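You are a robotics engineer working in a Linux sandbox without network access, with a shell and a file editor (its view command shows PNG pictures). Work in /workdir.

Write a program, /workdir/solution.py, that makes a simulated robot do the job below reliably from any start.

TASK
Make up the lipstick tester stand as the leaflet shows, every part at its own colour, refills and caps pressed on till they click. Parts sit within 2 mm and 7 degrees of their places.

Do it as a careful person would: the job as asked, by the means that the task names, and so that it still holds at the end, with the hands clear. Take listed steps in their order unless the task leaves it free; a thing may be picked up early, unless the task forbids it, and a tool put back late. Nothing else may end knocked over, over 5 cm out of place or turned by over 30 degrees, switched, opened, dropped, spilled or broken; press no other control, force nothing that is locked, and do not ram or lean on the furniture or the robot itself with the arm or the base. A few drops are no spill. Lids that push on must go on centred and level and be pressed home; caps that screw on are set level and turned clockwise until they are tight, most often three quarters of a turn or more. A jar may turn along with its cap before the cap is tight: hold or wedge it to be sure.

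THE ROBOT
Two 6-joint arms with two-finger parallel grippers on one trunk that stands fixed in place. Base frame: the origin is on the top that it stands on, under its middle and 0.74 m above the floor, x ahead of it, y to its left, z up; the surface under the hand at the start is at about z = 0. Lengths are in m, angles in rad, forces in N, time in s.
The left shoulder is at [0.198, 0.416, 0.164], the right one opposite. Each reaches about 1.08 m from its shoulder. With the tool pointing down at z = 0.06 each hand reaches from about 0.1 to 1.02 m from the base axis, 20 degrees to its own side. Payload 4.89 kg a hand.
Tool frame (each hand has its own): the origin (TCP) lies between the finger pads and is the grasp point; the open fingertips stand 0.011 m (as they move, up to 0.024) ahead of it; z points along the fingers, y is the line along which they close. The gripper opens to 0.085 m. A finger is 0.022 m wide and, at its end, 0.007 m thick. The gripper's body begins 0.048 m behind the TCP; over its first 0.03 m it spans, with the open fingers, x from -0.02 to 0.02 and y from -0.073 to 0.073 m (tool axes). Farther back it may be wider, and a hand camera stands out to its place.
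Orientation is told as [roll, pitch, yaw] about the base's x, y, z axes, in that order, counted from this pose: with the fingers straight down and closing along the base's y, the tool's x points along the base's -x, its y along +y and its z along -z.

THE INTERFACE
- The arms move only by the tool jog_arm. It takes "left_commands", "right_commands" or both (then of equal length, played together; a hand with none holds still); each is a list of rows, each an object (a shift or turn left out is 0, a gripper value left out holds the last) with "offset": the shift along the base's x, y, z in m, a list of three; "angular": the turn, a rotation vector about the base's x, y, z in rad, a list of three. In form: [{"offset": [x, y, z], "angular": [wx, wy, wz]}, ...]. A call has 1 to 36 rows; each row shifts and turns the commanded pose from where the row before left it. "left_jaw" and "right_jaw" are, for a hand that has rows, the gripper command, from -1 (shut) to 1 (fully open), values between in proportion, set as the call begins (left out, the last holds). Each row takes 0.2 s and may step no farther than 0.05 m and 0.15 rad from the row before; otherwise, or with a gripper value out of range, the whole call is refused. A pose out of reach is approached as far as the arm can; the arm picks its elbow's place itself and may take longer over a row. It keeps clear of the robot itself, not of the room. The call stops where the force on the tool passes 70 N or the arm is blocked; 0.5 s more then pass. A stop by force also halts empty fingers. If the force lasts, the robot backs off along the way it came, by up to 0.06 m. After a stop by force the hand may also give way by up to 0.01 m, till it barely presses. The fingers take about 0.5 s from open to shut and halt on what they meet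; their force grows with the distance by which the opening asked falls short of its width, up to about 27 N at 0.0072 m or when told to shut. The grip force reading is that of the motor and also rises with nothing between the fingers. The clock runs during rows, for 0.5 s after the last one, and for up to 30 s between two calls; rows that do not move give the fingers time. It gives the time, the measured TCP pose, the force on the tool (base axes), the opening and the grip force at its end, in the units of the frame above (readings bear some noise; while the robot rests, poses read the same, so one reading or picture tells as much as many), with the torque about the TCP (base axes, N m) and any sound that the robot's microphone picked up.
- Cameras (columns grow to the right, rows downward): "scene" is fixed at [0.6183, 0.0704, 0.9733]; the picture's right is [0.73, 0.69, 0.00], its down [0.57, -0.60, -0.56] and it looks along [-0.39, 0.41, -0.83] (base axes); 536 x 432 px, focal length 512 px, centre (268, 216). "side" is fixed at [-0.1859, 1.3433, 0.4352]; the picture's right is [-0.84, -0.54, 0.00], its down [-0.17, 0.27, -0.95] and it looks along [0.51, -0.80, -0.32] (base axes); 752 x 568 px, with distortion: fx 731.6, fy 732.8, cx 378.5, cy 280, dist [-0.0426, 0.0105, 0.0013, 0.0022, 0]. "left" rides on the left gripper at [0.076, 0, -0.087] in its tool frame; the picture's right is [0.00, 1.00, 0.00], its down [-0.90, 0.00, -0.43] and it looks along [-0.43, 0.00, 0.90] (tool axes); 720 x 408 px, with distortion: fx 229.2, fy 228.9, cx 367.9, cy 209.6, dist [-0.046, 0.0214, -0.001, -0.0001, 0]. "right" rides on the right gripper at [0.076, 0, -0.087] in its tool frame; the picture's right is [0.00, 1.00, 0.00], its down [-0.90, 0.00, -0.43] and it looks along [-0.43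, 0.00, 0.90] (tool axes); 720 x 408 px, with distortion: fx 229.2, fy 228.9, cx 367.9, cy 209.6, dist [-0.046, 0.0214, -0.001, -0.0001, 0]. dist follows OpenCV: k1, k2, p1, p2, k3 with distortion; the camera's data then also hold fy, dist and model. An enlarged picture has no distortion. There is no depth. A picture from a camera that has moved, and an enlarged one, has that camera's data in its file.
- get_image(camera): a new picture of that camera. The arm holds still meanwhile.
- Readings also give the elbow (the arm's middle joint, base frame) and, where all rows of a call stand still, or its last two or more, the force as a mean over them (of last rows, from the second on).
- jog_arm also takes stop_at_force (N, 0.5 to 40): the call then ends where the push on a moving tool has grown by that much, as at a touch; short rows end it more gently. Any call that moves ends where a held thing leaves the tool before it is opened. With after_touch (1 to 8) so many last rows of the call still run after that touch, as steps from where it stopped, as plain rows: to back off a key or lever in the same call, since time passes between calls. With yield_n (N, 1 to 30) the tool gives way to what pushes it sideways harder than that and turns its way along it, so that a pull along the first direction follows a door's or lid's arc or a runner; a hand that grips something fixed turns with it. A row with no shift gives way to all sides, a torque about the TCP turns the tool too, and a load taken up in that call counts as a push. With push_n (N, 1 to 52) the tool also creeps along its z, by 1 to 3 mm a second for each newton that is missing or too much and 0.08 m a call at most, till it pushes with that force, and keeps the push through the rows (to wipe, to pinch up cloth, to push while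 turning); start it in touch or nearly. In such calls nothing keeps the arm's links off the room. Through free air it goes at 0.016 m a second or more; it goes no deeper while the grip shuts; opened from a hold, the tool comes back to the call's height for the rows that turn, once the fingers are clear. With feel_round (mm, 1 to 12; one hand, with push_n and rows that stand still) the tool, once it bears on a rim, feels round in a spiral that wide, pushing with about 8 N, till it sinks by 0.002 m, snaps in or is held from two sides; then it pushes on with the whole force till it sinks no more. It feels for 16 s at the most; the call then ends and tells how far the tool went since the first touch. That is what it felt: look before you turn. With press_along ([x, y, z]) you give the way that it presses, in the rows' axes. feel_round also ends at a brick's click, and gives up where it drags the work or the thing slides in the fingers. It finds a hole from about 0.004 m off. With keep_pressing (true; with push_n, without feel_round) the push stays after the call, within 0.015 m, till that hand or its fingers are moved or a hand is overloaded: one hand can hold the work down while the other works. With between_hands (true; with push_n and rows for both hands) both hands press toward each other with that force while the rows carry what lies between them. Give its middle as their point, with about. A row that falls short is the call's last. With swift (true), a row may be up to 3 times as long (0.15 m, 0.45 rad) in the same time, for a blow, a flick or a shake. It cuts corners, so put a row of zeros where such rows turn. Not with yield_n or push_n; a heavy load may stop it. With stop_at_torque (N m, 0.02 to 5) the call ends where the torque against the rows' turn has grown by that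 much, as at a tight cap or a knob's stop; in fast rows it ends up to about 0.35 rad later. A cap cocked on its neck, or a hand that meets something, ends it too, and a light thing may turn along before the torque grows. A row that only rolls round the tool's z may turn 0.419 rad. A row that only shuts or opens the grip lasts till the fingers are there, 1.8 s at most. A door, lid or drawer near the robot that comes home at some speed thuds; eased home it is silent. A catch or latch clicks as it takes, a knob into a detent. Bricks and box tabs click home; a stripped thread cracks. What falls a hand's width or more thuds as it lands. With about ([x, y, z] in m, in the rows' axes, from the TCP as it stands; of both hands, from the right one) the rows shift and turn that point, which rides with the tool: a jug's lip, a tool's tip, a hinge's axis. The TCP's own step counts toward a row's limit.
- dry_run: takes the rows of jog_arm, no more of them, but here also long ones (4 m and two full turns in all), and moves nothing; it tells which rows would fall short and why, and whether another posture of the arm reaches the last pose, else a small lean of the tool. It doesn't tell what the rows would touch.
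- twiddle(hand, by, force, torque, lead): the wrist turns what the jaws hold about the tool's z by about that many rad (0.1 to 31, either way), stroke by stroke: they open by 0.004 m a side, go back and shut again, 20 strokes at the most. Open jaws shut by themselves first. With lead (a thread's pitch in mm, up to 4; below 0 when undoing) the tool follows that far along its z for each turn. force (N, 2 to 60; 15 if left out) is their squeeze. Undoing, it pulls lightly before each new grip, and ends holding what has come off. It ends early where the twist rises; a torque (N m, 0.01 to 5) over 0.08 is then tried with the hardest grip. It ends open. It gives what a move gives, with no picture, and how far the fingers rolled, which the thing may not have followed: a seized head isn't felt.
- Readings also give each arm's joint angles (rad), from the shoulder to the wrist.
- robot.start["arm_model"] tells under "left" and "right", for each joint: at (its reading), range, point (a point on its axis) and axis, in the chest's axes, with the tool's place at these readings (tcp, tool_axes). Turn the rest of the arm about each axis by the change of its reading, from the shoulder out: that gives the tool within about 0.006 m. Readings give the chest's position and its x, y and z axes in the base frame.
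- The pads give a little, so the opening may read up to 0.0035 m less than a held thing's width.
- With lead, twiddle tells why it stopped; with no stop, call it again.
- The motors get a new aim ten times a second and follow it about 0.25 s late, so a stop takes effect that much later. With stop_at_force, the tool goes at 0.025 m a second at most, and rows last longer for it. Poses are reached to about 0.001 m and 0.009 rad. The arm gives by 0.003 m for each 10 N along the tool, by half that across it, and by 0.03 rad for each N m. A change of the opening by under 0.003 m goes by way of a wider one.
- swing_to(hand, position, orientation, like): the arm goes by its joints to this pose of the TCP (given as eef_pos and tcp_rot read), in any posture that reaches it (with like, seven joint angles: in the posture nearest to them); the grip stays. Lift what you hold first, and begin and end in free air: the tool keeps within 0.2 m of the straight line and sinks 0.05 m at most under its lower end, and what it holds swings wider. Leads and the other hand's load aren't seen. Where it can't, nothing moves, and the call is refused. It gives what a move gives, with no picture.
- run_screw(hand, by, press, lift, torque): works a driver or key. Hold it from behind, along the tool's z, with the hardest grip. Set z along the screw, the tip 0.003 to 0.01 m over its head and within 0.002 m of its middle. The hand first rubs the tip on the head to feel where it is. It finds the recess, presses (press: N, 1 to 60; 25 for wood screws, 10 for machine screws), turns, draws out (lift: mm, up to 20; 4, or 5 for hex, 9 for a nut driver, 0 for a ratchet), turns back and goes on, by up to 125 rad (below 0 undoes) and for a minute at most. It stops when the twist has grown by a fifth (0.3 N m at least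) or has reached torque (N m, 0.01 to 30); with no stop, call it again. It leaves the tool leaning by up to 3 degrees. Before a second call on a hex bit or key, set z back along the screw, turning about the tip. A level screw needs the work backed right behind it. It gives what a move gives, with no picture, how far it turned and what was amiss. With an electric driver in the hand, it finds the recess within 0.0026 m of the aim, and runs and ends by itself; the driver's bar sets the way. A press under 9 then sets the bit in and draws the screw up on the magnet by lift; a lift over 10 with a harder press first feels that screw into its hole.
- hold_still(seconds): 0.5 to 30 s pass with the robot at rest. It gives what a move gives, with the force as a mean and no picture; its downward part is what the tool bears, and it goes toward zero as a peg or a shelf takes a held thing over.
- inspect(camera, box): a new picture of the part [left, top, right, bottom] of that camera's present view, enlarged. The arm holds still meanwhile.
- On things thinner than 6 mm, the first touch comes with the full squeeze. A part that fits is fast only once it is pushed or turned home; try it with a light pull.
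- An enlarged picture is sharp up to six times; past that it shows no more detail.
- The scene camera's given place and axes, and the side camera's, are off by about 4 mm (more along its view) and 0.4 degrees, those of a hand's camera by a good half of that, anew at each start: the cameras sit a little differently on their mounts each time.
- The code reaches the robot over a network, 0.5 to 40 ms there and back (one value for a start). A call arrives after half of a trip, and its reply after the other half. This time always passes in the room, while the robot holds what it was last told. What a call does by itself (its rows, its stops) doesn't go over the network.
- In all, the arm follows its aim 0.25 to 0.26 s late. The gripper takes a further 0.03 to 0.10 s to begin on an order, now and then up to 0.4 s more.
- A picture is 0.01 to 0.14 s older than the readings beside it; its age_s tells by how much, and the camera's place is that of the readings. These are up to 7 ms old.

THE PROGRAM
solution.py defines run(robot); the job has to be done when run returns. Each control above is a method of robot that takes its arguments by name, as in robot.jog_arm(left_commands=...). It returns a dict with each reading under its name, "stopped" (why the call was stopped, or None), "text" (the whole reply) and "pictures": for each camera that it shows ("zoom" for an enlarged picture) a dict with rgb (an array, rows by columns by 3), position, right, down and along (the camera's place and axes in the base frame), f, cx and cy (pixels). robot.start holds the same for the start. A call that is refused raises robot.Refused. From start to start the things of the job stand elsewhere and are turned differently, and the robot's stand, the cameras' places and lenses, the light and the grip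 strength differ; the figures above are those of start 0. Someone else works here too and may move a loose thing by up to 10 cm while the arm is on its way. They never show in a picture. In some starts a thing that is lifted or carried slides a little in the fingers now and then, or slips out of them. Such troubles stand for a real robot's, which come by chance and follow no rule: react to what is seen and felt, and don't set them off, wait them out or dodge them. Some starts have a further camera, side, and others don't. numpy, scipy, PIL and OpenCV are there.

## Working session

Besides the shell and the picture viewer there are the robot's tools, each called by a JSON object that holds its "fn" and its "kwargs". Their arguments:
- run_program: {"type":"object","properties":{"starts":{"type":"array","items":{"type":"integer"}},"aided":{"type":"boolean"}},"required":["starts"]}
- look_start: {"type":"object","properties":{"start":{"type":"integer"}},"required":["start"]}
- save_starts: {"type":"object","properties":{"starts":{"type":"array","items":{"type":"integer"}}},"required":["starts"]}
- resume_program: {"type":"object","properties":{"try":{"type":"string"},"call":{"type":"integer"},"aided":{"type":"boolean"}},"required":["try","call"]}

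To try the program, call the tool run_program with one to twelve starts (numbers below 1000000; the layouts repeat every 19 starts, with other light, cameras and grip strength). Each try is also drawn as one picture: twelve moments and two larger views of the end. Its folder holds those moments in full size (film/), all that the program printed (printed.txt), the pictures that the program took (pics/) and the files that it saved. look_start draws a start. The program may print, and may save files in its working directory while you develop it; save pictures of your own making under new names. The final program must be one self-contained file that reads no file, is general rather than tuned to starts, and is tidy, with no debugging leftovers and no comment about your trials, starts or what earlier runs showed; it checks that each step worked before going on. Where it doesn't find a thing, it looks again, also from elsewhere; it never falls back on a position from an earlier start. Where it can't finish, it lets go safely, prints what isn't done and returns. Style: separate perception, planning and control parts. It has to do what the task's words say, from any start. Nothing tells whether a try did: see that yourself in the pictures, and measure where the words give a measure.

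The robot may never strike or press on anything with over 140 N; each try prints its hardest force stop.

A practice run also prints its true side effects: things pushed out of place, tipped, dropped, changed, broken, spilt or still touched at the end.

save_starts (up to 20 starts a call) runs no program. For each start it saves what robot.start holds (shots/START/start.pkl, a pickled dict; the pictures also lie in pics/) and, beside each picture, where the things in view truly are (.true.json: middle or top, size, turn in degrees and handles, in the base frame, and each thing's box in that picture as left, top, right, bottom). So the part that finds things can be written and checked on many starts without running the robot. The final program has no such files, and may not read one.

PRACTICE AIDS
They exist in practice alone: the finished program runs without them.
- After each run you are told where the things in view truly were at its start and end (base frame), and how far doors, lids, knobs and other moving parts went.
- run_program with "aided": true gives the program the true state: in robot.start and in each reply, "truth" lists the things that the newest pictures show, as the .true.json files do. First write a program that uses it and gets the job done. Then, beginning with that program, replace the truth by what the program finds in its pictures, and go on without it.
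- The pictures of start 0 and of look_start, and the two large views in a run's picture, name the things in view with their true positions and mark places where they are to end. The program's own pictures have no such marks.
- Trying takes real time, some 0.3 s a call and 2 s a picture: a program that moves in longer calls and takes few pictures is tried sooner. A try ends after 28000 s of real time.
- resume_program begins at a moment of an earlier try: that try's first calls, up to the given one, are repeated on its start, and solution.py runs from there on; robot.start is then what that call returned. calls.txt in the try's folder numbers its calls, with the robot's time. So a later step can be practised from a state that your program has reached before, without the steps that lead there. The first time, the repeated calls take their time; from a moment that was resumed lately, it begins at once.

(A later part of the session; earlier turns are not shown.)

View /workdir/v/a.png

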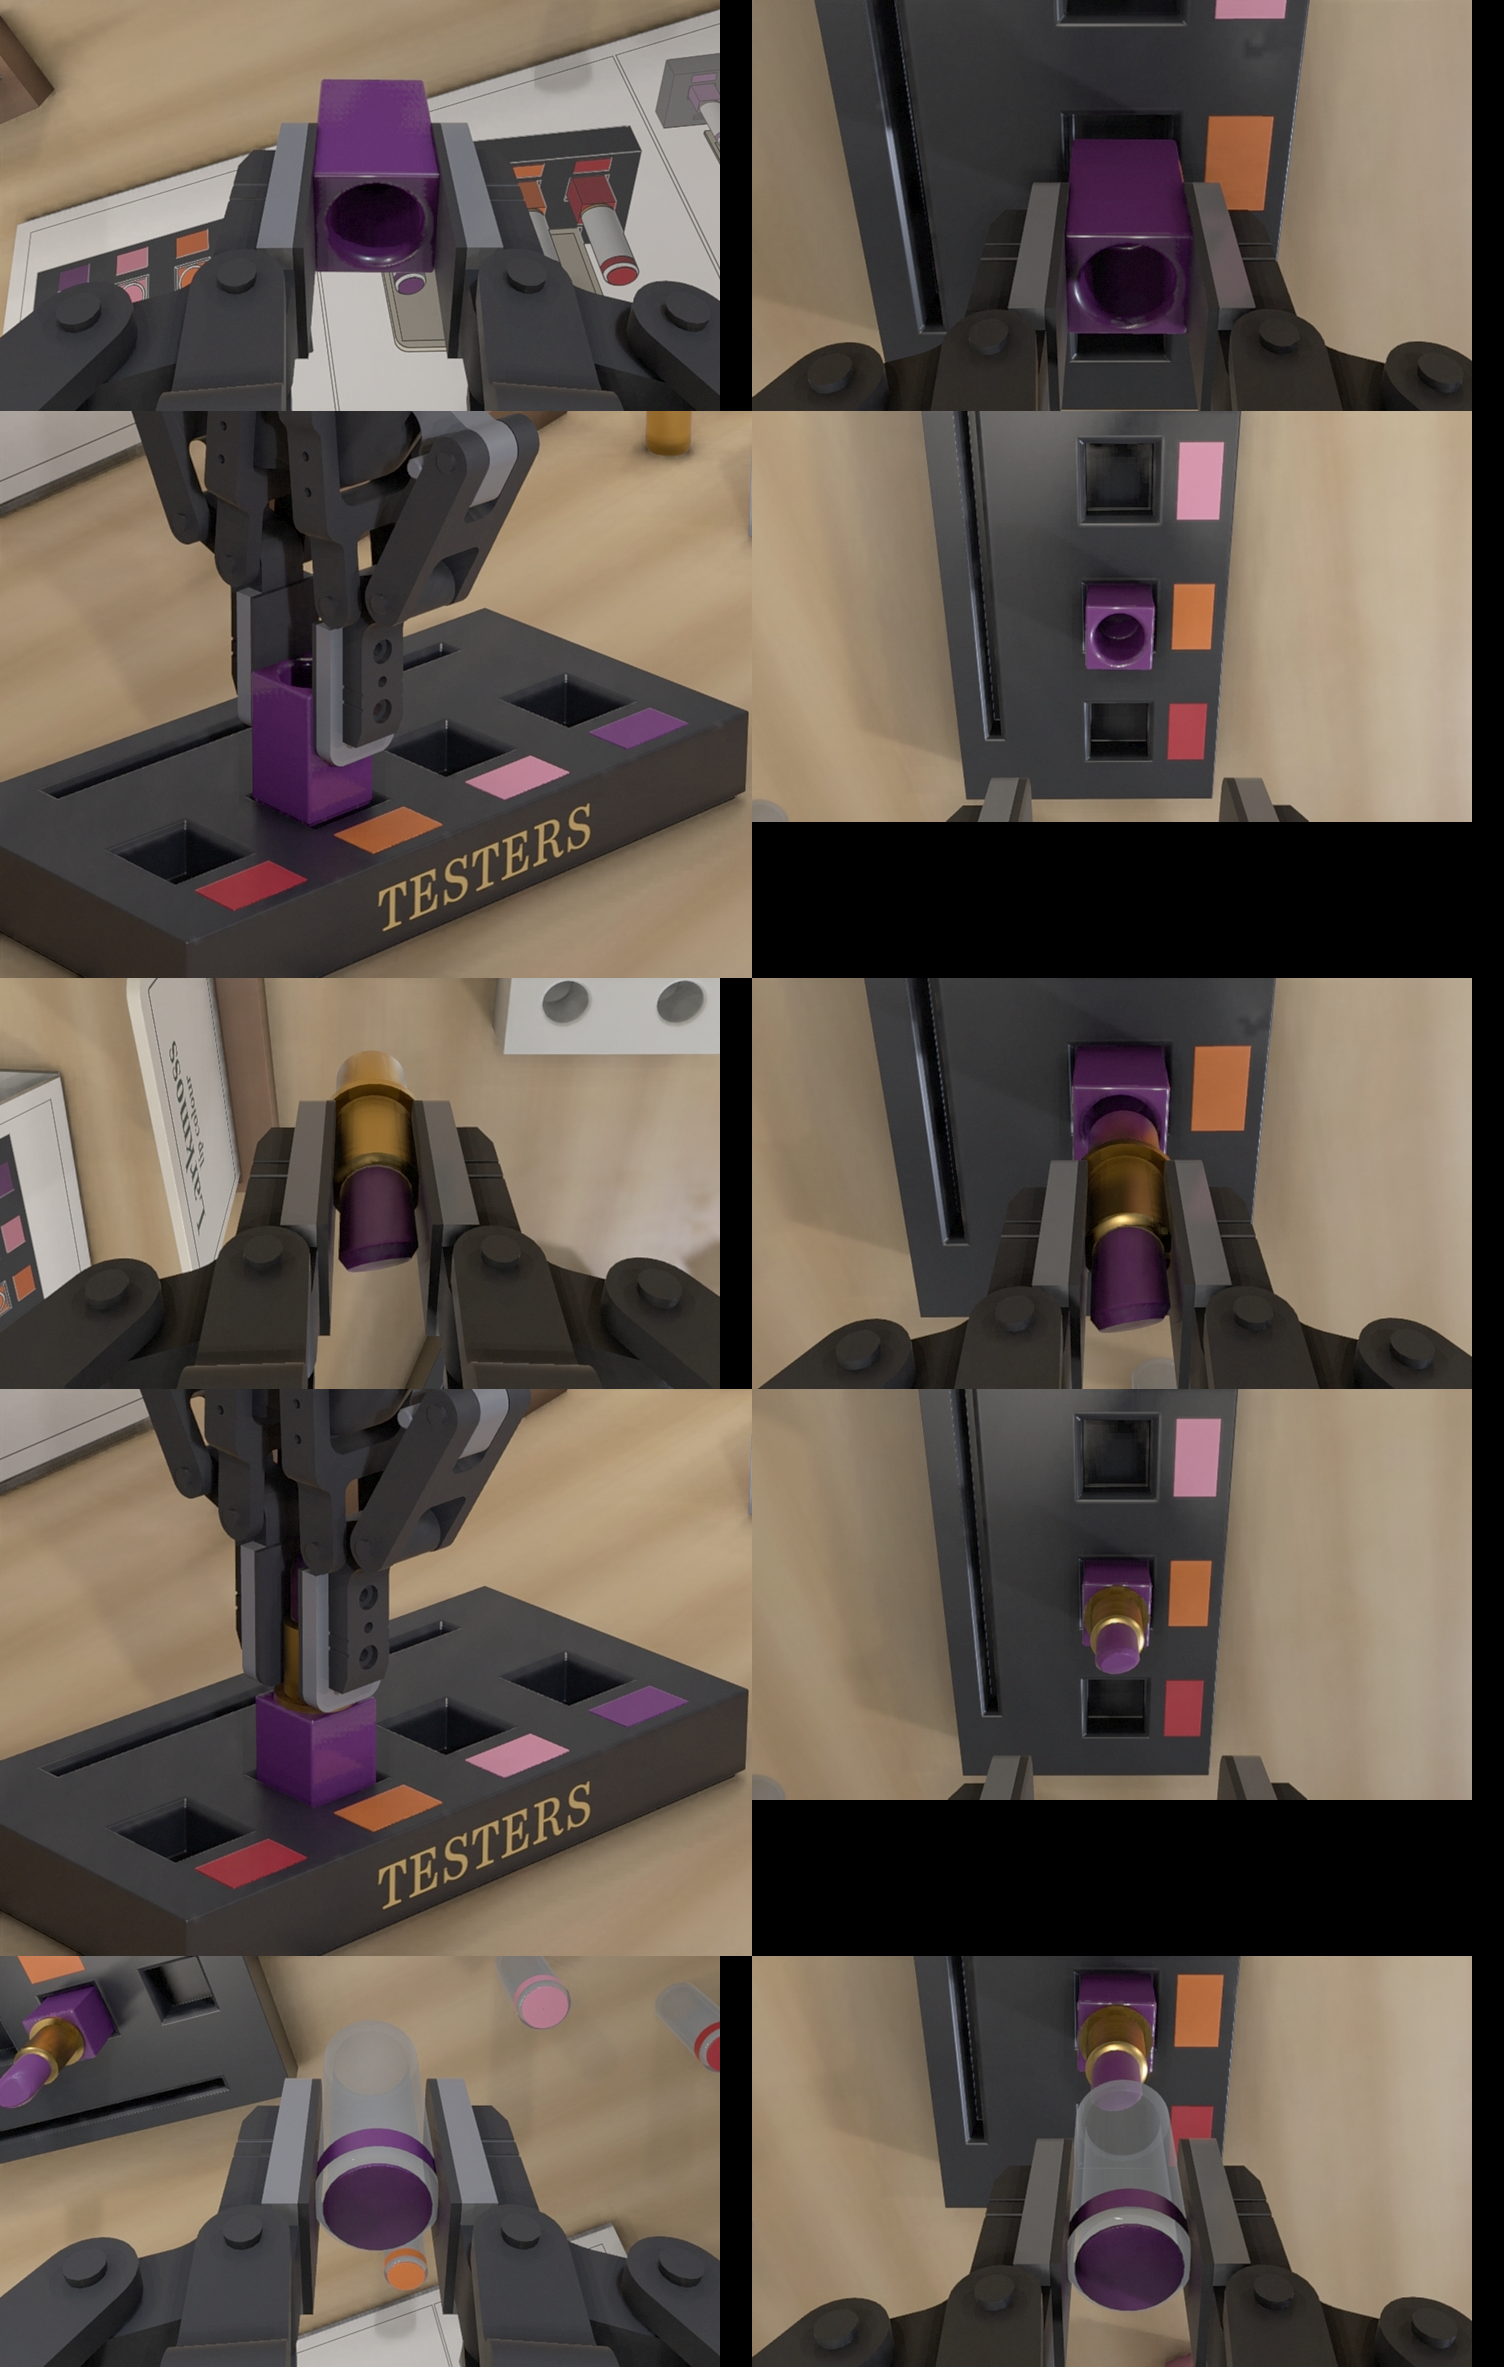

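```bash
cd /workdir && ls && ls src dev runs && cat build.sh && cat src/a_base.py
```

```text
build.sh
col1.py
col2.py
col3.py
col4.py
dev
e1.py
e2.py
exp_head.py
geo1.py
geo2.py
hm.py
hm2.py
kin0.py
kin_core.py
mont.py
obs.pkl
pics
runs
shots
solution.py
src
start0
t1.py
v
dev:
c1.py
c2.py
c3.py
col.pkl
core.py
lib.py
o1.txt
o2.txt
p1.py
survey_run.py
t_kin.py

runs:
002_start0
003_start0
005_start0
006_start0
007_start0
008_start0
009_start0
009_start1
009_start2
009_start3
009_start4
009_start5
009_start6
009_start7
009_start8
009_start9
010_start10
010_start11
010_start12
010_start13
010_start14
010_start15
010_start16
010_start17
010_start18
010_start7

src:
a_base.py
b_things.py
c_see.py
cd /workdir; cat src/*.py > dev/core.py
"""Makes up the lipstick tester stand: four cases, four refills, four caps and the header sign.

The file has four parts: the model of the robot and the job, perception, planning and control.
"""
import itertools
from dataclasses import dataclass, field, replace

import cv2
import numpy as np
from scipy import ndimage
from scipy.optimize import least_squares
from scipy.spatial.transform import Rotation

# ======================================================================================
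# Model: geometry, the robot and the things of the job
# ======================================================================================

X, Y, Z = np.eye(3)
DOWN = np.diag([-1.0, 1.0, -1.0])


def turn(vector):
    """Rotation matrix of a rotation vector."""
    return Rotation.from_rotvec(vector).as_matrix()


def rotvec(matrix):
    return Rotation.from_matrix(matrix).as_rotvec()


def norm(v):
    return np.linalg.norm(v, axis=-1)


def unit(v):
    return v / np.maximum(norm(v), 1e-12)[..., None]


def dot(a, b):
    return (a * b).sum(-1)


def wrap(angle, period=2 * np.pi):
    return (angle + period / 2) % period - period / 2


def heading(angle):
    """Level unit vector that points at this angle."""
    return np.stack([np.cos(angle), np.sin(angle), np.zeros_like(angle)], -1)


def bearing(v):
    return np.arctan2(v[..., 1], v[..., 0])


def frame(position=(0, 0, 0), rotation=np.eye(3)):
    """Poses are 4 x 4 matrices; most functions also take stacks of them."""
    position, rotation = np.asarray(position, float), np.asarray(rotation, float)
    pose = np.zeros(np.broadcast_shapes(position.shape[:-1], rotation.shape[:-2]) + (4, 4))
    pose[..., :3, :3], pose[..., :3, 3], pose[..., 3, 3] = rotation, position, 1
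    return pose


def origin(pose):
    return pose[..., :3, 3]


def axes(pose):
    return pose[..., :3, :3]


def shifted(pose, offset):
    return frame(origin(pose) + offset, axes(pose))


def carry(pose, points):
    """Points (n x 3) given in the frame of a pose, in the base frame."""
    return points @ np.swapaxes(axes(pose), -1, -2) + origin(pose)[..., None, :]


def between(a, b, count):
    """Poses on the straight way from a (left out) to b."""
    steps = np.arange(1, count + 1)[:, None] / count
    return frame(origin(a) + steps * (origin(b) - origin(a)), turn(steps * rotvec(axes(b) @ axes(a).T)) @ axes(a))


def segment_distance(points, a, b):
    along = np.clip(dot(points - a, b - a) / dot(b - a, b - a), 0, 1)
    return norm(points - a - along[..., None] * (b - a))


def pointing_down(position, yaw):
    """Tool pose with the fingers straight down and the camera looking toward this heading."""
    return frame(position, turn(np.multiply.outer(yaw, Z)) @ DOWN)


FULL_OPENING = 0.085


def tip_reach(opening):
    """How far the fingertips stand ahead of the TCP."""
    return np.sqrt(0.0571 ** 2 - (opening / 2 - 0.0049) ** 2) - 0.0329 + 0.0094 * opening


def hand_boxes(opening):
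    """The gripper and its camera as boxes (x, y and z ranges) in the tool frame."""
    tip, half = tip_reach(opening), opening / 2
    boxes = [((-0.038, 0.038), (-0.038, 0.038), (-0.16, -0.078)),
             ((-0.015, 0.015), (-0.069, 0.069), (-0.092, -0.078)),
             ((-0.056, -0.035), (-0.02, 0.02), (-0.12, -0.085)),
             ((0.066, 0.098), (-0.014, 0.014), (-0.118, -0.083))]
    for side in (-1, 1):
        for width, inner, outer, back, front in ((0.011, half, half + 0.008, tip - 0.010, tip),
                                                 (0.011, half, half + 0.015, tip - 0.036, tip - 0.010),
                                                 (0.018, half, half + 0.030, tip - 0.052, tip - 0.036),
                                                 (0.020, 0, min(0.073, half + 0.05), -0.078, tip - 0.052)):
            boxes.append(((-width, width), (side * inner, side * outer), (back, front)))
    return boxes


class Arm:
    """Kinematics of one arm, and how far its hand keeps from the robot's own body."""

    JOINTS = [0, 1, 3, 4, 5, 6]

    def __init__(self, name, start):
        model, chest = start["arm_model"][name], np.array(start["chest position"])
        points = np.array(model["point"])[self.JOINTS] + chest
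        spins = np.array(model["axis"])[self.JOINTS]
        self.limits = np.array(model["range"])[self.JOINTS]
        self.sense, self.base = np.sign(spins[0, 2]), points[0]
        side = self.sense * spins[1]
        self.shoulder_out, self.elbow_out, self.wrist_out = (points[[1, 2, 4]] - points[0]) @ side
        self.upper, self.fore = (norm(v - (v @ side) * side) for v in np.diff(points[1:4], axis=0))
        to_tool = np.array(model["tcp"]) + chest - points[4]
        self.wrist, self.tool = abs(to_tool @ spins[4]), to_tool @ np.array(model["tool_axes"])[2]

    def joints(self, pose):
        """Inverse kinematics with the elbow up; NaN where the pose is out of reach."""
        ahead = pose[..., :3, 2]
        flange = origin(pose) - self.tool * ahead - self.base
        with np.errstate(invalid="ignore"):
            swing = bearing(flange) - self.sense * np.arcsin(self.wrist_out / norm(flange[..., :2]))
            out, across = heading(swing), heading(swing + np.pi / 2)
            link = unit(np.cross(ahead, across))
            wrist = flange - self.wrist * link
            far, high = dot(wrist, out), wrist[..., 2]
            elbow = np.arccos((far ** 2 + high ** 2 - self.upper ** 2 - self.fore ** 2) / (2 * self.upper * self.fore))
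        lift = np.arctan2(far, high) - np.arctan2(self.fore * np.sin(elbow), self.upper + self.fore * np.cos(elbow))
        pitch = wrap(lift + elbow - np.arctan2(-link[..., 2], dot(link, out)) - 1.8) + 1.8
        lean = wrap(np.pi / 2 - np.arctan2(self.sense * dot(ahead, across), dot(ahead, np.cross(across, link))))
        back = -pose[..., :3, 0]
        roll = -self.sense * np.arctan2(dot(back, np.cross(link, ahead)), dot(back, link))
        return np.stack([self.sense * wrap(swing), lift, elbow, pitch, lean, roll], -1)

    def links(self, q):
        """Forward kinematics: the tool's pose and the corner points of the arm."""
        swing = self.sense * q[..., 0]
        out, across = heading(swing), heading(swing + np.pi / 2)
        side = self.sense * across
        lift, bend, pitch, lean, roll = (a[..., None] for a in (
            q[..., 1], q[..., 1] + q[..., 2], q[..., 1] + q[..., 2] - q[..., 3], q[..., 4] - np.pi / 2, -self.sense * q[..., 5]))
        upper = self.upper * (np.cos(lift) * Z + np.sin(lift) * out)
        elbow = self.base + self.elbow_out * side + upper
        wrist1 = elbow + self.fore * (np.cos(bend) * Z + np.sin(bend) * out)
        wrist2 = wrist1 + (self.wrist_out - self.elbow_out) * side
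        link = np.cos(pitch) * out - np.sin(pitch) * Z
        ahead = np.cos(lean) * np.cross(across, link) - np.sin(lean) * side
        first = -np.cos(roll) * link - np.sin(roll) * np.cross(link, ahead)
        flange = wrist2 + self.wrist * link
        pose = frame(flange + self.tool * ahead, np.stack([first, np.cross(ahead, first), ahead], -1))
        return dict(pose=pose, side=side, shoulder=self.base + self.shoulder_out * side, upper=upper,
                    elbow=elbow, wrist1=wrist1, wrist2=wrist2, flange=flange)

    def capsules(self, q):
        """The arm as capsules (end, end, radius), from its foot to the hand's body."""
        k = self.links(q)
        base, shoulder, side = self.base + 0 * k["side"], k["shoulder"], k["side"]
        foot = base * (1, 1, 0)
        return [(foot - 0.01 * Z, foot + 0.044 * Z, 0.092),
                (foot + 0.063 * Z, base + 0.02 * Z, 0.0863),
                (shoulder - 0.1 * side, shoulder + 0.02 * side, 0.0687),
                (shoulder, shoulder + 0.4 * k["upper"], 0.089),
                (shoulder, shoulder + k["upper"], 0.07),
                (shoulder + k["upper"], k["elbow"], 0.07),
                (k["elbow"], k["wrist1"], 0.055),
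                (k["wrist1"] - 0.02 * side, k["wrist2"], 0.055),
                (k["wrist2"], k["flange"], 0.055),
                (k["flange"], origin(k["pose"]) - 0.03 * k["pose"][..., :3, 2], 0.08)]

    def clearance(self, q, opening, others=()):
        """Least gap from the hand and wrist to the arm's root and to other capsules; -1 beyond the joints' range."""
        k = self.links(q)
        tip, half = tip_reach(opening), opening / 2
        balls = [(0.0788, 0, -0.1052, 0.0201)] + [(0, 0, z, 0.0551) for z in (-0.1, -0.14, -0.18, -0.22)]
        for s in (-1, 1):
            balls += [(0, s * (half - 0.0028), tip + 0.0035, 0.0024), (0, s * (half + 0.0024), tip - 0.0161, 0.0135),
                      (0, s * (half + 0.0134), tip - 0.0579, 0.0221), (0, s * 0.0398, -0.0797, 0.0289)]
        balls = np.array(balls)
        link = unit(k["flange"] - k["wrist2"])
        wrist = [k["wrist2"] + d * link for d in (-0.02, 0.02, 0.06, 0.1)] + [k["wrist1"] + d * k["side"] for d in (-0.02, 0.03, 0.08)]
        centres = np.concatenate([carry(k["pose"], balls[:, :3]), np.stack(wrist, -2)], -2)
        radii = np.r_[balls[:, 3], [0.0337] * 4, [0.0527] * 3]
        gaps = [(segment_distance(centres, a[..., None, :], b[..., None, :]) - radii).min(-1) - r
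                for a, b, r in self.capsules(q)[:4] + list(others)]
        forearm = np.stack([k["elbow"] + d * (k["wrist1"] - k["elbow"]) for d in np.linspace(0, 1, 7)], -2)
        gaps += [segment_distance(forearm, a, b).min(-1) - r - 0.05 for a, b, r in others]
        within = ((q > self.limits[:, 0] + 0.04) & (q < self.limits[:, 1] - 0.04)).all(-1) & (q[..., 2] > 0.3)
        return np.where(within, np.min(gaps, 0), -1.0)


TRUNK = [(0.0 * Z, 0.2 * Z - 0.03 * X, 0.07), (0.2 * Z - 0.045 * X, 0.8 * Z - 0.225 * X, 0.055)]
```

```bash
cd /workdir && cat src/b_things.py src/c_see.py
```

```text
COLOURS = ("red", "orange", "pink", "purple")
PITCH, SWATCH_Y, WELL_Y, SLOT_Y = 0.046, -0.038, -0.012, 0.036
STAND_TOP, WELL_FLOOR = 0.026, 0.012
HEIGHT = {"stand": STAND_TOP, "case": 0.036, "refill": 0.063, "cap": 0.048, "sign": 0.100, "holder": 0.018}
SEAT = {"case": WELL_FLOOR, "refill": 0.028, "cap": 0.050, "sign": WELL_FLOOR}
SIGN_FOOT = 0.005


def block(half_x, half_y, low, high, x=0.0, y=0.0):
    return np.array(list(itertools.product((x - half_x, x + half_x), (y - half_y, y + half_y), (low, high))))


def drum(radius, low, high):
    ring = radius * heading(np.arange(20) * np.pi / 10)
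    return np.concatenate([ring + low * Z, ring + high * Z])


def slot_x(index):
    return (index - 1.5) * PITCH


# Convex solids with their paint, from the foot up. A thing's frame lies in the middle of its foot.
SHAPES = {
    "case": [(block(0.011, 0.011, 0, 0.036), "colour")],
    "refill": [(drum(0.0075, 0, 0.020), "gold"), (drum(0.0105, 0.020, 0.022), "gold"),
               (drum(0.008, 0.022, 0.041), "gold"), (drum(0.0061, 0.041, 0.059), "colour")],
    "cap": [(drum(0.0105, 0, 0.044), "clear"), (drum(0.0097, 0.044, 0.048), "colour")],
    "sign": [(block(0.070, 0.002, 0.013, 0.100), "pale")],
    "holder": [(block(0.075, 0.016, 0, 0.018), "brown")],
    "stand": [(block(0.100, 0.050, 0, STAND_TOP), "clear")],
}


@dataclass(eq=False)
class Thing:
    kind: str
    colour: str
    pose: np.ndarray
    score: float = 0.0

    @property
    def name(self):
        return f"{self.colour} {self.kind}".strip()

    @property
    def middle(self):
        return origin(self.pose) + self.pose[:3, 2] * HEIGHT[self.kind] / 2

    @property
    def tilt(self):
        return np.arccos(np.clip(self.pose[2, 2], -1, 1))

    @property
    def corners(self):
        return carry(self.pose, np.concatenate([points for points, _ in SHAPES[self.kind]]))


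def standing(position, yaw=0.0):
    return frame(position, turn(np.multiply.outer(yaw, Z)))


def along(foot, axis):
    """Pose of a thing with its axis this way and its y level."""
    across = unit(np.cross(Z, axis)) if abs(axis[2]) < 0.9999 else Y
    return frame(foot, np.stack([np.cross(across, axis), across, axis], -1))


# ======================================================================================
# Perception
# ======================================================================================

WOOD = np.exp([0.17, 0.0, -0.29])


def ramp(x, start, end):
    return np.clip((x - start) / (end - start), 0, 1)


def band(x, low, high, soft):
    return ramp(x, low - soft, low + soft) * ramp(x, high + soft, high - soft)


class Camera:
    """The hand camera: its seat on the tool and its colour balance, both learnt from its pictures."""

    def __init__(self, picture, tool):
        self.offset = given_axes(picture).T @ (picture["position"] - origin(tool))
        self.twist = np.zeros(3)
        self.gain = np.ones(3, np.float32) / 120

    def balance(self, views):
        """Scales the channels so that the wooden table gets one fixed colour."""
        pixels = np.concatenate([v.rgb[:v.rgb.shape[0] // 2:3, ::3].reshape(-1, 3) for v in views]) + 1.0
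        warmth = np.log(pixels[:, 0] / pixels[:, 2])
        wood = (warmth > 0.2) & (pixels.sum(1) > 150)
        for _ in range(3):
            wood = (abs(warmth - np.median(warmth[wood])) < 0.12) & (pixels.sum(1) > 150)
        self.gain = np.float32(WOOD / np.median(pixels[wood] / pixels[wood, 1:2], 0) / np.median(pixels[wood, 1]))
        for view in views:
            view.maps.clear()


def given_axes(picture):
    u, _, v = np.linalg.svd(np.array([picture["right"], picture["down"], picture["along"]]).T)
    return u @ v


class View:
    """A picture of the hand camera, free of distortion, with soft maps of what each pixel shows."""

    def __init__(self, picture, tool, opening, camera, wide=None):
        self.tool, self.opening, self.camera, self.given = tool, opening, camera, given_axes(picture)
        self.lens = np.array([[picture["f"], 0, picture["cx"]], [0, picture.get("fy", picture["f"]), picture["cy"]], [0, 0, 1]])
        self.rgb, self.maps = np.ascontiguousarray(picture["rgb"]), {}
        if "dist" in picture:
            self.rgb = cv2.undistort(self.rgb, self.lens, np.array(picture["dist"], float))
        self.size = np.array(self.rgb.shape[1::-1])

    @property
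    def eye(self):
        return origin(self.tool) + self.given @ self.camera.offset

    @property
    def matrix(self):
        """Takes a point, counted from the eye, to homogeneous pixels."""
        return self.lens @ (self.given @ cv2.Rodrigues(self.camera.twist)[0]).T

    def project(self, points):
        p = (points - self.eye) @ self.matrix.T
        return p[..., :2] / np.maximum(p[..., 2:], 1e-3)

    def scale(self, point):
        """Pixels per metre at a point."""
        return self.lens[0, 0] / max((point - self.eye) @ self.matrix[2], 1e-3)

    def rays(self, pixels):
        return unit(np.c_[pixels, np.ones(len(pixels))] @ np.linalg.inv(self.matrix).T)

    def on_level(self, pixels, height):
        rays = self.rays(pixels)
        return self.eye + rays * ((height - self.eye[2]) / np.minimum(rays[:, 2], -1e-3))[:, None]

    def sample(self, name, points):
        """A map's values at points of the room; 0 outside the picture."""
        pixels = self.project(points)
        return ndimage.map_coordinates(self[name], [pixels[..., 1], pixels[..., 0]], order=1)

    def __getitem__(self, name):
        if name not in self.maps:
            self.maps[name] = self.make(name)
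        return self.maps[name]

    def make(self, name):
        if name == "balanced":
            return cv2.GaussianBlur(np.float32(self.rgb), (0, 0), 0.6) * self.camera.gain
        if name == "tones":
            r, g, b = cv2.split(self["balanced"])
            total = r + g + b + 0.1
            return np.degrees(np.arctan2(b - g, r - g)), np.hypot(b - g, r - g) / total, total / 3
        if name == "open":
            mask = np.ones(self.rgb.shape[:2], np.float32)
            for box in hand_boxes(self.opening):
                corners = carry(self.tool, np.array(list(itertools.product(*box))))
                if ((corners - self.eye) @ self.matrix[2]).min() > 0.01:
                    cv2.fillConvexPoly(mask, cv2.convexHull(np.int32(self.project(corners))), 0)
            return mask
        if name == "any":
            return np.max([self[colour] for colour in COLOURS], 0)
        hue, strength, light = self["tones"]
        return np.float32({
            "red": lambda: band(hue, -14, 7, 2) * ramp(strength, 0.17, 0.26),
            "orange": lambda: band(hue, -38, -15, 2) * ramp(strength, 0.16, 0.22),
            "pink": lambda: band(hue, -2, 26, 3) * band(strength - 0.1 * ramp(hue, 6, 10) * ramp(strength, 0.2, 0.3), 0.09, 0.27, 0.025),
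            "purple": lambda: band(hue, 27, 80, 3) * ramp(strength, 0.06, 0.11),
            "gold": lambda: band(hue, -75, -40, 2) * ramp(strength, 0.15, 0.19),
            "table": lambda: band(hue, -68, -42, 3) * band(strength, 0.075, 0.15, 0.012) * ramp(light, 0.25, 0.35),
            "pale": lambda: ramp(strength, 0.08, 0.06) * ramp(light, 0.5, 0.7),
            "brown": lambda: band(hue, -44, -12, 3) * band(strength, 0.055, 0.18, 0.015) * ramp(light, 0.75, 0.6),
        }[name]())

    def patches(self, colour):
        """Middle pixels and areas of the patches of one colour."""
        key = colour + " patches"
        if key not in self.maps:
            mask = cv2.morphologyEx(np.uint8(self[colour] > 0.5), cv2.MORPH_OPEN, np.ones((3, 3), np.uint8))
            _, _, stats, middles = cv2.connectedComponentsWithStats(mask)
            keep = np.flatnonzero(stats[1:, 4] >= 12) + 1
            self.maps[key] = middles[keep], stats[keep, 4]
        return self.maps[key]


class Window:
    """The part of a view round one thing, in which its shape is drawn and held against the picture."""

    def __init__(self, view, thing, margin=0.008):
        self.view, self.scale = view, view.scale(thing.middle)
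        pixels = view.project(thing.corners)
        low = np.clip(pixels.min(0) - margin * self.scale, 0, view.size - 2).astype(int)
        high = np.clip(pixels.max(0) + margin * self.scale, low + 2, view.size).astype(int)
        self.step = max(1.0, np.sqrt(np.prod(high - low)) / 45)
        count = np.maximum((high - low) / self.step, 1).astype(int)
        xs, ys = (a + (np.arange(n) + 0.5) * (b - a) / n - 0.5 for a, b, n in zip(low, high, count))
        self.pixels = np.stack(np.meshgrid(xs, ys), -1).reshape(-1, 2)

        def cut(name):
            return cv2.resize(view[name][low[1]:high[1], low[0]:high[0]], count.tolist(), interpolation=cv2.INTER_AREA).ravel()
        self.table, self.open = cut("table"), cut("open")
        self.seen = {paint: cut(thing.colour if paint == "colour" else paint) for _, paint in SHAPES[thing.kind] if paint != "clear"}
        self.weight = np.sqrt(np.clip(sum(self.seen.values()) + self.table, 0.2 * self.open, 1))

    def outside(self, points):
        """Signed distance of each pixel from the outline of a convex solid, in pixels."""
        hull = cv2.convexHull(np.float32(self.view.project(points)))[:, 0]
        sides = np.roll(hull, -1, 0) - hull
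        normals = unit(np.stack([sides[:, 1], -sides[:, 0]], -1))
        return (self.pixels @ normals.T - dot(hull, normals)).max(1)

    def draw(self, kind, pose, blur):
        """How much of each pixel each paint covers."""
        solids = [(carry(pose, points), paint) for points, paint in SHAPES[kind]]
        solids.sort(key=lambda solid: -abs((solid[0].mean(0) - self.view.eye) @ pose[:3, 2]))
        cover = {paint: 0.0 for _, paint in solids}
        for points, paint in solids:
            inside = np.clip(0.5 - self.outside(points) / (1.5 * self.step + blur * self.scale), 0, 1)
            cover = {p: c * (1 - inside) + inside * (p == paint) for p, c in cover.items()}
        return cover

    def mismatch(self, kind, pose, blur):
        cover = self.draw(kind, pose, blur)
        terms = [self.weight * (cover[paint] - seen) * (0.6 if paint == "gold" else 1) for paint, seen in self.seen.items()]
        return np.concatenate(terms + [0.4 * self.table * cover.get("clear", 0)])

    def likeness(self, thing):
        """About 1 where the picture shows just this thing at this pose, 0 or less where it does not."""
        cover = self.draw(thing.kind, thing.pose, 0)
        seen = dict(self.seen, clear=1 - np.maximum(self.table, sum(self.seen.values())))
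        points, main = SHAPES[thing.kind][-1]
        filled = {paint: (c * seen[paint]).sum() / ((c * np.maximum(self.open, seen[paint])).sum() + 3) for paint, c in cover.items()}
        rim = band(self.outside(carry(thing.pose, points)) / self.scale, 0.0015, 0.005, 0.0005)
        spill = (rim * seen[main]).sum() / (rim.sum() + 3)
        return filled[main] * (0.3 + 0.7 * min(filled.values()) / max(filled[main], 0.01)) - spill

    def table_round(self, thing):
        """The share of bare table in the band round the thing's outline."""
        rim = self.outside(thing.corners) > 0.002 * self.scale
        return (rim * self.table).sum() / (rim.sum() + 3)


def nudged(thing, change):
    """The thing's pose after a shift and a turn about its middle (six numbers)."""
    spin = cv2.Rodrigues(change[3:])[0]
    return frame(thing.middle + change[:3] + spin @ (origin(thing.pose) - thing.middle), spin @ axes(thing.pose))


def freedoms(thing, names):
    """Unit moves of about a millimetre: along x, y, z, the thing's own spin (s) and its two tilts (t)."""
    arm = 0.07 if thing.kind in ("sign", "stand", "holder") else 0.025
    moves = {"x": [np.r_[X, 0 * X]], "y": [np.r_[Y, 0 * X]], "z": [np.r_[Z, 0 * X]],
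             "s": [np.r_[0 * X, thing.pose[:3, 2] / arm]], "t": [np.r_[0 * X, thing.pose[:3, k] / arm] for k in (0, 1)]}
    return 0.001 * np.array([move for name in names for move in moves[name]])


def fit_shape(thing, views, free, blurs=(0.004, 0.002, 0.001, 0.0, 0.0)):
    """Moves a thing until its drawn shape covers what the views show; also scores the match."""
    windows = [Window(view, thing) for view in views]
    for blur in blurs:
        moves = freedoms(thing, free)
        errors = np.array([np.concatenate([w.mismatch(thing.kind, nudged(thing, move), blur) for w in windows])
                           for move in [0 * moves[0], *(0.3 * moves)]])
        slope = (errors[1:] - errors[0]) / 0.3
        square = slope @ slope.T
        step = -np.linalg.solve(square + (0.01 * np.trace(square) / len(moves) + 1e-6) * np.eye(len(moves)), slope @ errors[0])
        thing = replace(thing, pose=nudged(thing, np.clip(1.3 * step, -4, 4) @ moves))
    scores = sorted((w.likeness(thing) for w in windows), reverse=True)
    return replace(thing, score=float(np.mean(scores[:max(2, len(scores) - 2)])))


def colour_spots(views, colour):
    """Points in the room at which patches of one colour from several views meet, each with those views."""
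    owner = np.concatenate([np.full(len(v.patches(colour)[0]), k) for k, v in enumerate(views)])
    rays = np.concatenate([v.rays(v.patches(colour)[0]) for v in views])
    eyes = np.array([v.eye for v in views])[owner]
    a, b = np.triu_indices(len(rays), 1)
    cross = np.cross(rays[a], rays[b])
    reach = dot(np.cross(eyes[b] - eyes[a], rays[b]), cross) / np.maximum(dot(cross, cross), 1e-9)
    points = eyes[a] + reach[:, None] * rays[a]
    good = (norm(cross) > 0.2) & (abs(dot(eyes[b] - eyes[a], unit(cross))) < 0.007) & (reach > 0.08) & (abs(points[:, 2] - 0.05) < 0.055)
    points, pairs = points[good], np.c_[a, b][good]
    votes = np.clip(1.5 - norm(np.cross(points[:, None] - eyes, rays)) / 0.007, 0, 1)
    unused, spots = np.ones(len(rays), bool), []
    while unused[pairs].all(1).any():
        best = np.argmax((votes @ unused) * unused[pairs].all(1))
        used = np.union1d(np.flatnonzero((votes[best] > 0.3) & unused), pairs[best])
        across = np.eye(3) - rays[used, :, None] * rays[used, None, :]
        point = np.linalg.solve(across.sum(0), np.einsum("nij,nj->i", across, eyes[used]))
        spots.append((point, sorted({views[k] for k in owner[used]}, key=lambda v: norm(v.eye - point))))
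        unused[used] = False
    return spots


def best_views(views, point, count=5):
    """The nearest views that have a free sight of a point."""
    free = [v for v in views if v.sample("open", point[None])[0] > 0.5 and (point - v.eye) @ v.matrix[2] > 0.05]
    return sorted(free, key=lambda v: -v.scale(point))[:count]


def guesses(colour, point, views):
    """The parts, with their freedoms, that a spot of colour may belong to."""
    foot, height = point * (1, 1, 0), point[2]
    found = []
    if 0.008 < height < 0.036:
        cases = [Thing("case", colour, standing(foot, yaw)) for yaw in np.radians([0, 30, 60])]
        found += [(case, "xys") for case in cases]
    if 0.036 < height < 0.058:
        found.append((Thing("cap", colour, standing(foot)), "xy"))
    tilts, headings = np.meshgrid(np.radians([0, 20, 45, 65, 80, 95]), np.radians(np.arange(0, 360, 12)))
    ways = (np.sin(tilts)[..., None] * heading(headings) + np.cos(tilts)[..., None] * Z).reshape(-1, 3)
    gold = np.mean([v.sample("gold", point - ways[:, None] * np.linspace(0.014, 0.046, 6)[:, None]).mean(1) for v in views], 0)
    gold *= point[2] - 0.05 * ways[:, 2] > -0.006
    if gold.max() > 0.25:
        way = ways[gold.argmax()]
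        found.append((Thing("refill", colour, along(point - 0.05 * way, way)), "xyzt"))
    return found


def find_parts(views, stand=None):
    """All cases, refills and caps that the views show, best match first."""
    parts = []
    for colour in COLOURS:
        for point, seen_in in colour_spots(views, colour):
            near = seen_in[:5]
            if stand and (abs(carry(np.linalg.inv(stand.pose), point[None])[0] - (0, SWATCH_Y, STAND_TOP)) < (0.1, 0.008, 0.006)).all():
                continue
            for guess, free in guesses(colour, point, near):
                if guess.kind == "refill" or max(Window(v, guess).table_round(guess) for v in near) > 0.3:
                    parts.append(fit_shape(guess, near, free))
    kept = []
    for part in sorted(parts, key=lambda p: -p.score):
        if part.score > 0.25 and all(norm(part.middle - other.middle) > 0.017 for other in kept):
            kept.append(part)
    return kept


def swatch_middles(pose):
    return carry(pose, np.array([(slot_x(k), SWATCH_Y, STAND_TOP) for k in range(4)]))


def stand_likeness(poses, views, colours=None):
    """How well the views show the stand, with its row of swatches on a dark top, at each of these poses."""
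    inner = np.array([block(0.008, 0.004, STAND_TOP, STAND_TOP, slot_x(k), SWATCH_Y)[::2] for k in range(4)])
    gaps = np.array([(slot_x(k - 0.5), SWATCH_Y, STAND_TOP) for k in range(5)])
    top = np.array([(x, y, STAND_TOP) for x in np.linspace(-0.09, 0.09, 5) for y in (-0.01, 0.015, 0.044)])
    scores = []
    for view in views:
        swatches = np.mean([view.sample(colours[k] if colours else "any", carry(poses, inner[k])).mean(-1) for k in range(4)], 0)
        wrong = view.sample("any", carry(poses, gaps)).mean(-1) + view.sample("table", carry(poses, top)).mean(-1)
        scores.append(swatches - wrong)
    return np.sort(scores, 0)[-4:].mean(0)


def find_stand(views, colours=None):
    """The stand, and the colours of its swatches from one end to the other."""
    poses = []
    for view in views:
        marks = [(colour, point) for colour in COLOURS for point in view.on_level(view.patches(colour)[0], STAND_TOP)]
        for (colour, a), (other, b) in itertools.permutations(marks, 2):
            steps = int(round(norm(b - a) / PITCH))
            if colour != other and 1 <= steps <= 3 and abs(norm(b - a) - steps * PITCH) < 0.004:
                for first in range(4 - steps):
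                    if not colours or (colours[first], colours[first + steps]) == (colour, other):
                        poses.append(standing(a, bearing(b - a)) @ frame((-slot_x(first), -SWATCH_Y, -STAND_TOP)))
    if not poses:
        return None, colours
    scores = stand_likeness(np.array(poses), views, colours)
    stand = Thing("stand", "", poses[scores.argmax()], scores.max())
    shares = np.array([sum(v.sample(colour, swatch_middles(stand.pose)) for v in views) for colour in COLOURS])
    order = max(itertools.permutations(range(4)), key=lambda p: shares[p, range(4)].sum())
    return (stand if stand.score > 0.35 else None), colours or [COLOURS[k] for k in order]


class Grid:
    """Square cells over a part of the table."""

    def __init__(self, low, high, cell):
        self.low, self.cell = np.array(low[:2], float), cell
        self.shape = tuple(int(n) for n in np.ceil((np.array(high[:2]) - self.low) / cell))[::-1]

    def cells(self, points):
        return (points[..., :2] - self.low) / self.cell

    def point(self, row, column):
        return np.r_[self.low + self.cell * np.array([column, row]), 0]

    def warp(self, view, image, height):
        """A view's map as it lies on the level plane at this height."""
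        plane = view.matrix @ np.c_[self.cell * X, self.cell * Y, np.r_[self.low, height] - view.eye]
        warped = cv2.warpPerspective(image, plane, self.shape[::-1], flags=cv2.INTER_LINEAR | cv2.WARP_INVERSE_MAP)
        depth = plane[2, 0] * np.arange(self.shape[1]) + plane[2, 1] * np.arange(self.shape[0])[:, None] + plane[2, 2]
        return warped * (depth > 0.03)


TABLE_GRID = Grid((-0.25, -0.6), (0.85, 1.2), 0.003)


def find_sign(views):
    """The header sign: a pale upright plate in a brown holder."""
    brown = np.sort([TABLE_GRID.warp(v, v["brown"], 0.012) for v in views], 0)[-3:].mean(0)
    smooth = cv2.GaussianBlur(np.float32(brown), (0, 0), 7)
    peaks = np.argwhere((smooth == ndimage.maximum_filter(smooth, 25)) & (smooth > 0.1))
    plate = np.array([(x, 0, z) for x in np.linspace(-0.064, 0.064, 5) for z in (0.03, 0.06, 0.092)])
    ledge = np.array([(x, y, 0.012) for x in np.linspace(-0.068, 0.068, 5) for y in (-0.012, 0.012)])
    signs = []
    for peak in sorted(peaks, key=lambda p: -smooth[tuple(p)])[:6]:
        centre = TABLE_GRID.point(*peak)
        near = best_views(views, centre + 0.05 * Z, 6)
        if len(near) < 2:
            continue
        yaw, far, aside = (a.ravel() for a in np.meshgrid(np.radians(np.arange(0, 180, 4)), np.linspace(-0.05, 0.05, 11), np.linspace(-0.016, 0.016, 9)))
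        poses = standing(centre + SIGN_FOOT * Z + far[:, None] * heading(yaw) + aside[:, None] * heading(yaw + np.pi / 2), yaw)
        pale = np.mean([(v.sample("pale", carry(poses, plate)) - v.sample("table", carry(poses, plate))).mean(1) for v in near], 0)
        held = np.mean([v.sample("brown", carry(poses, ledge)).mean(1) for v in near], 0)
        best = np.argmax(pale + 2 * held)
        sign = fit_shape(Thing("sign", "", poses[best]), near, "xys")
        signs.append(replace(sign, score=min(sign.score, 2 * held[best])))
    return max((sign for sign in signs if sign.score > 0.15), key=lambda sign: sign.score, default=None)
```

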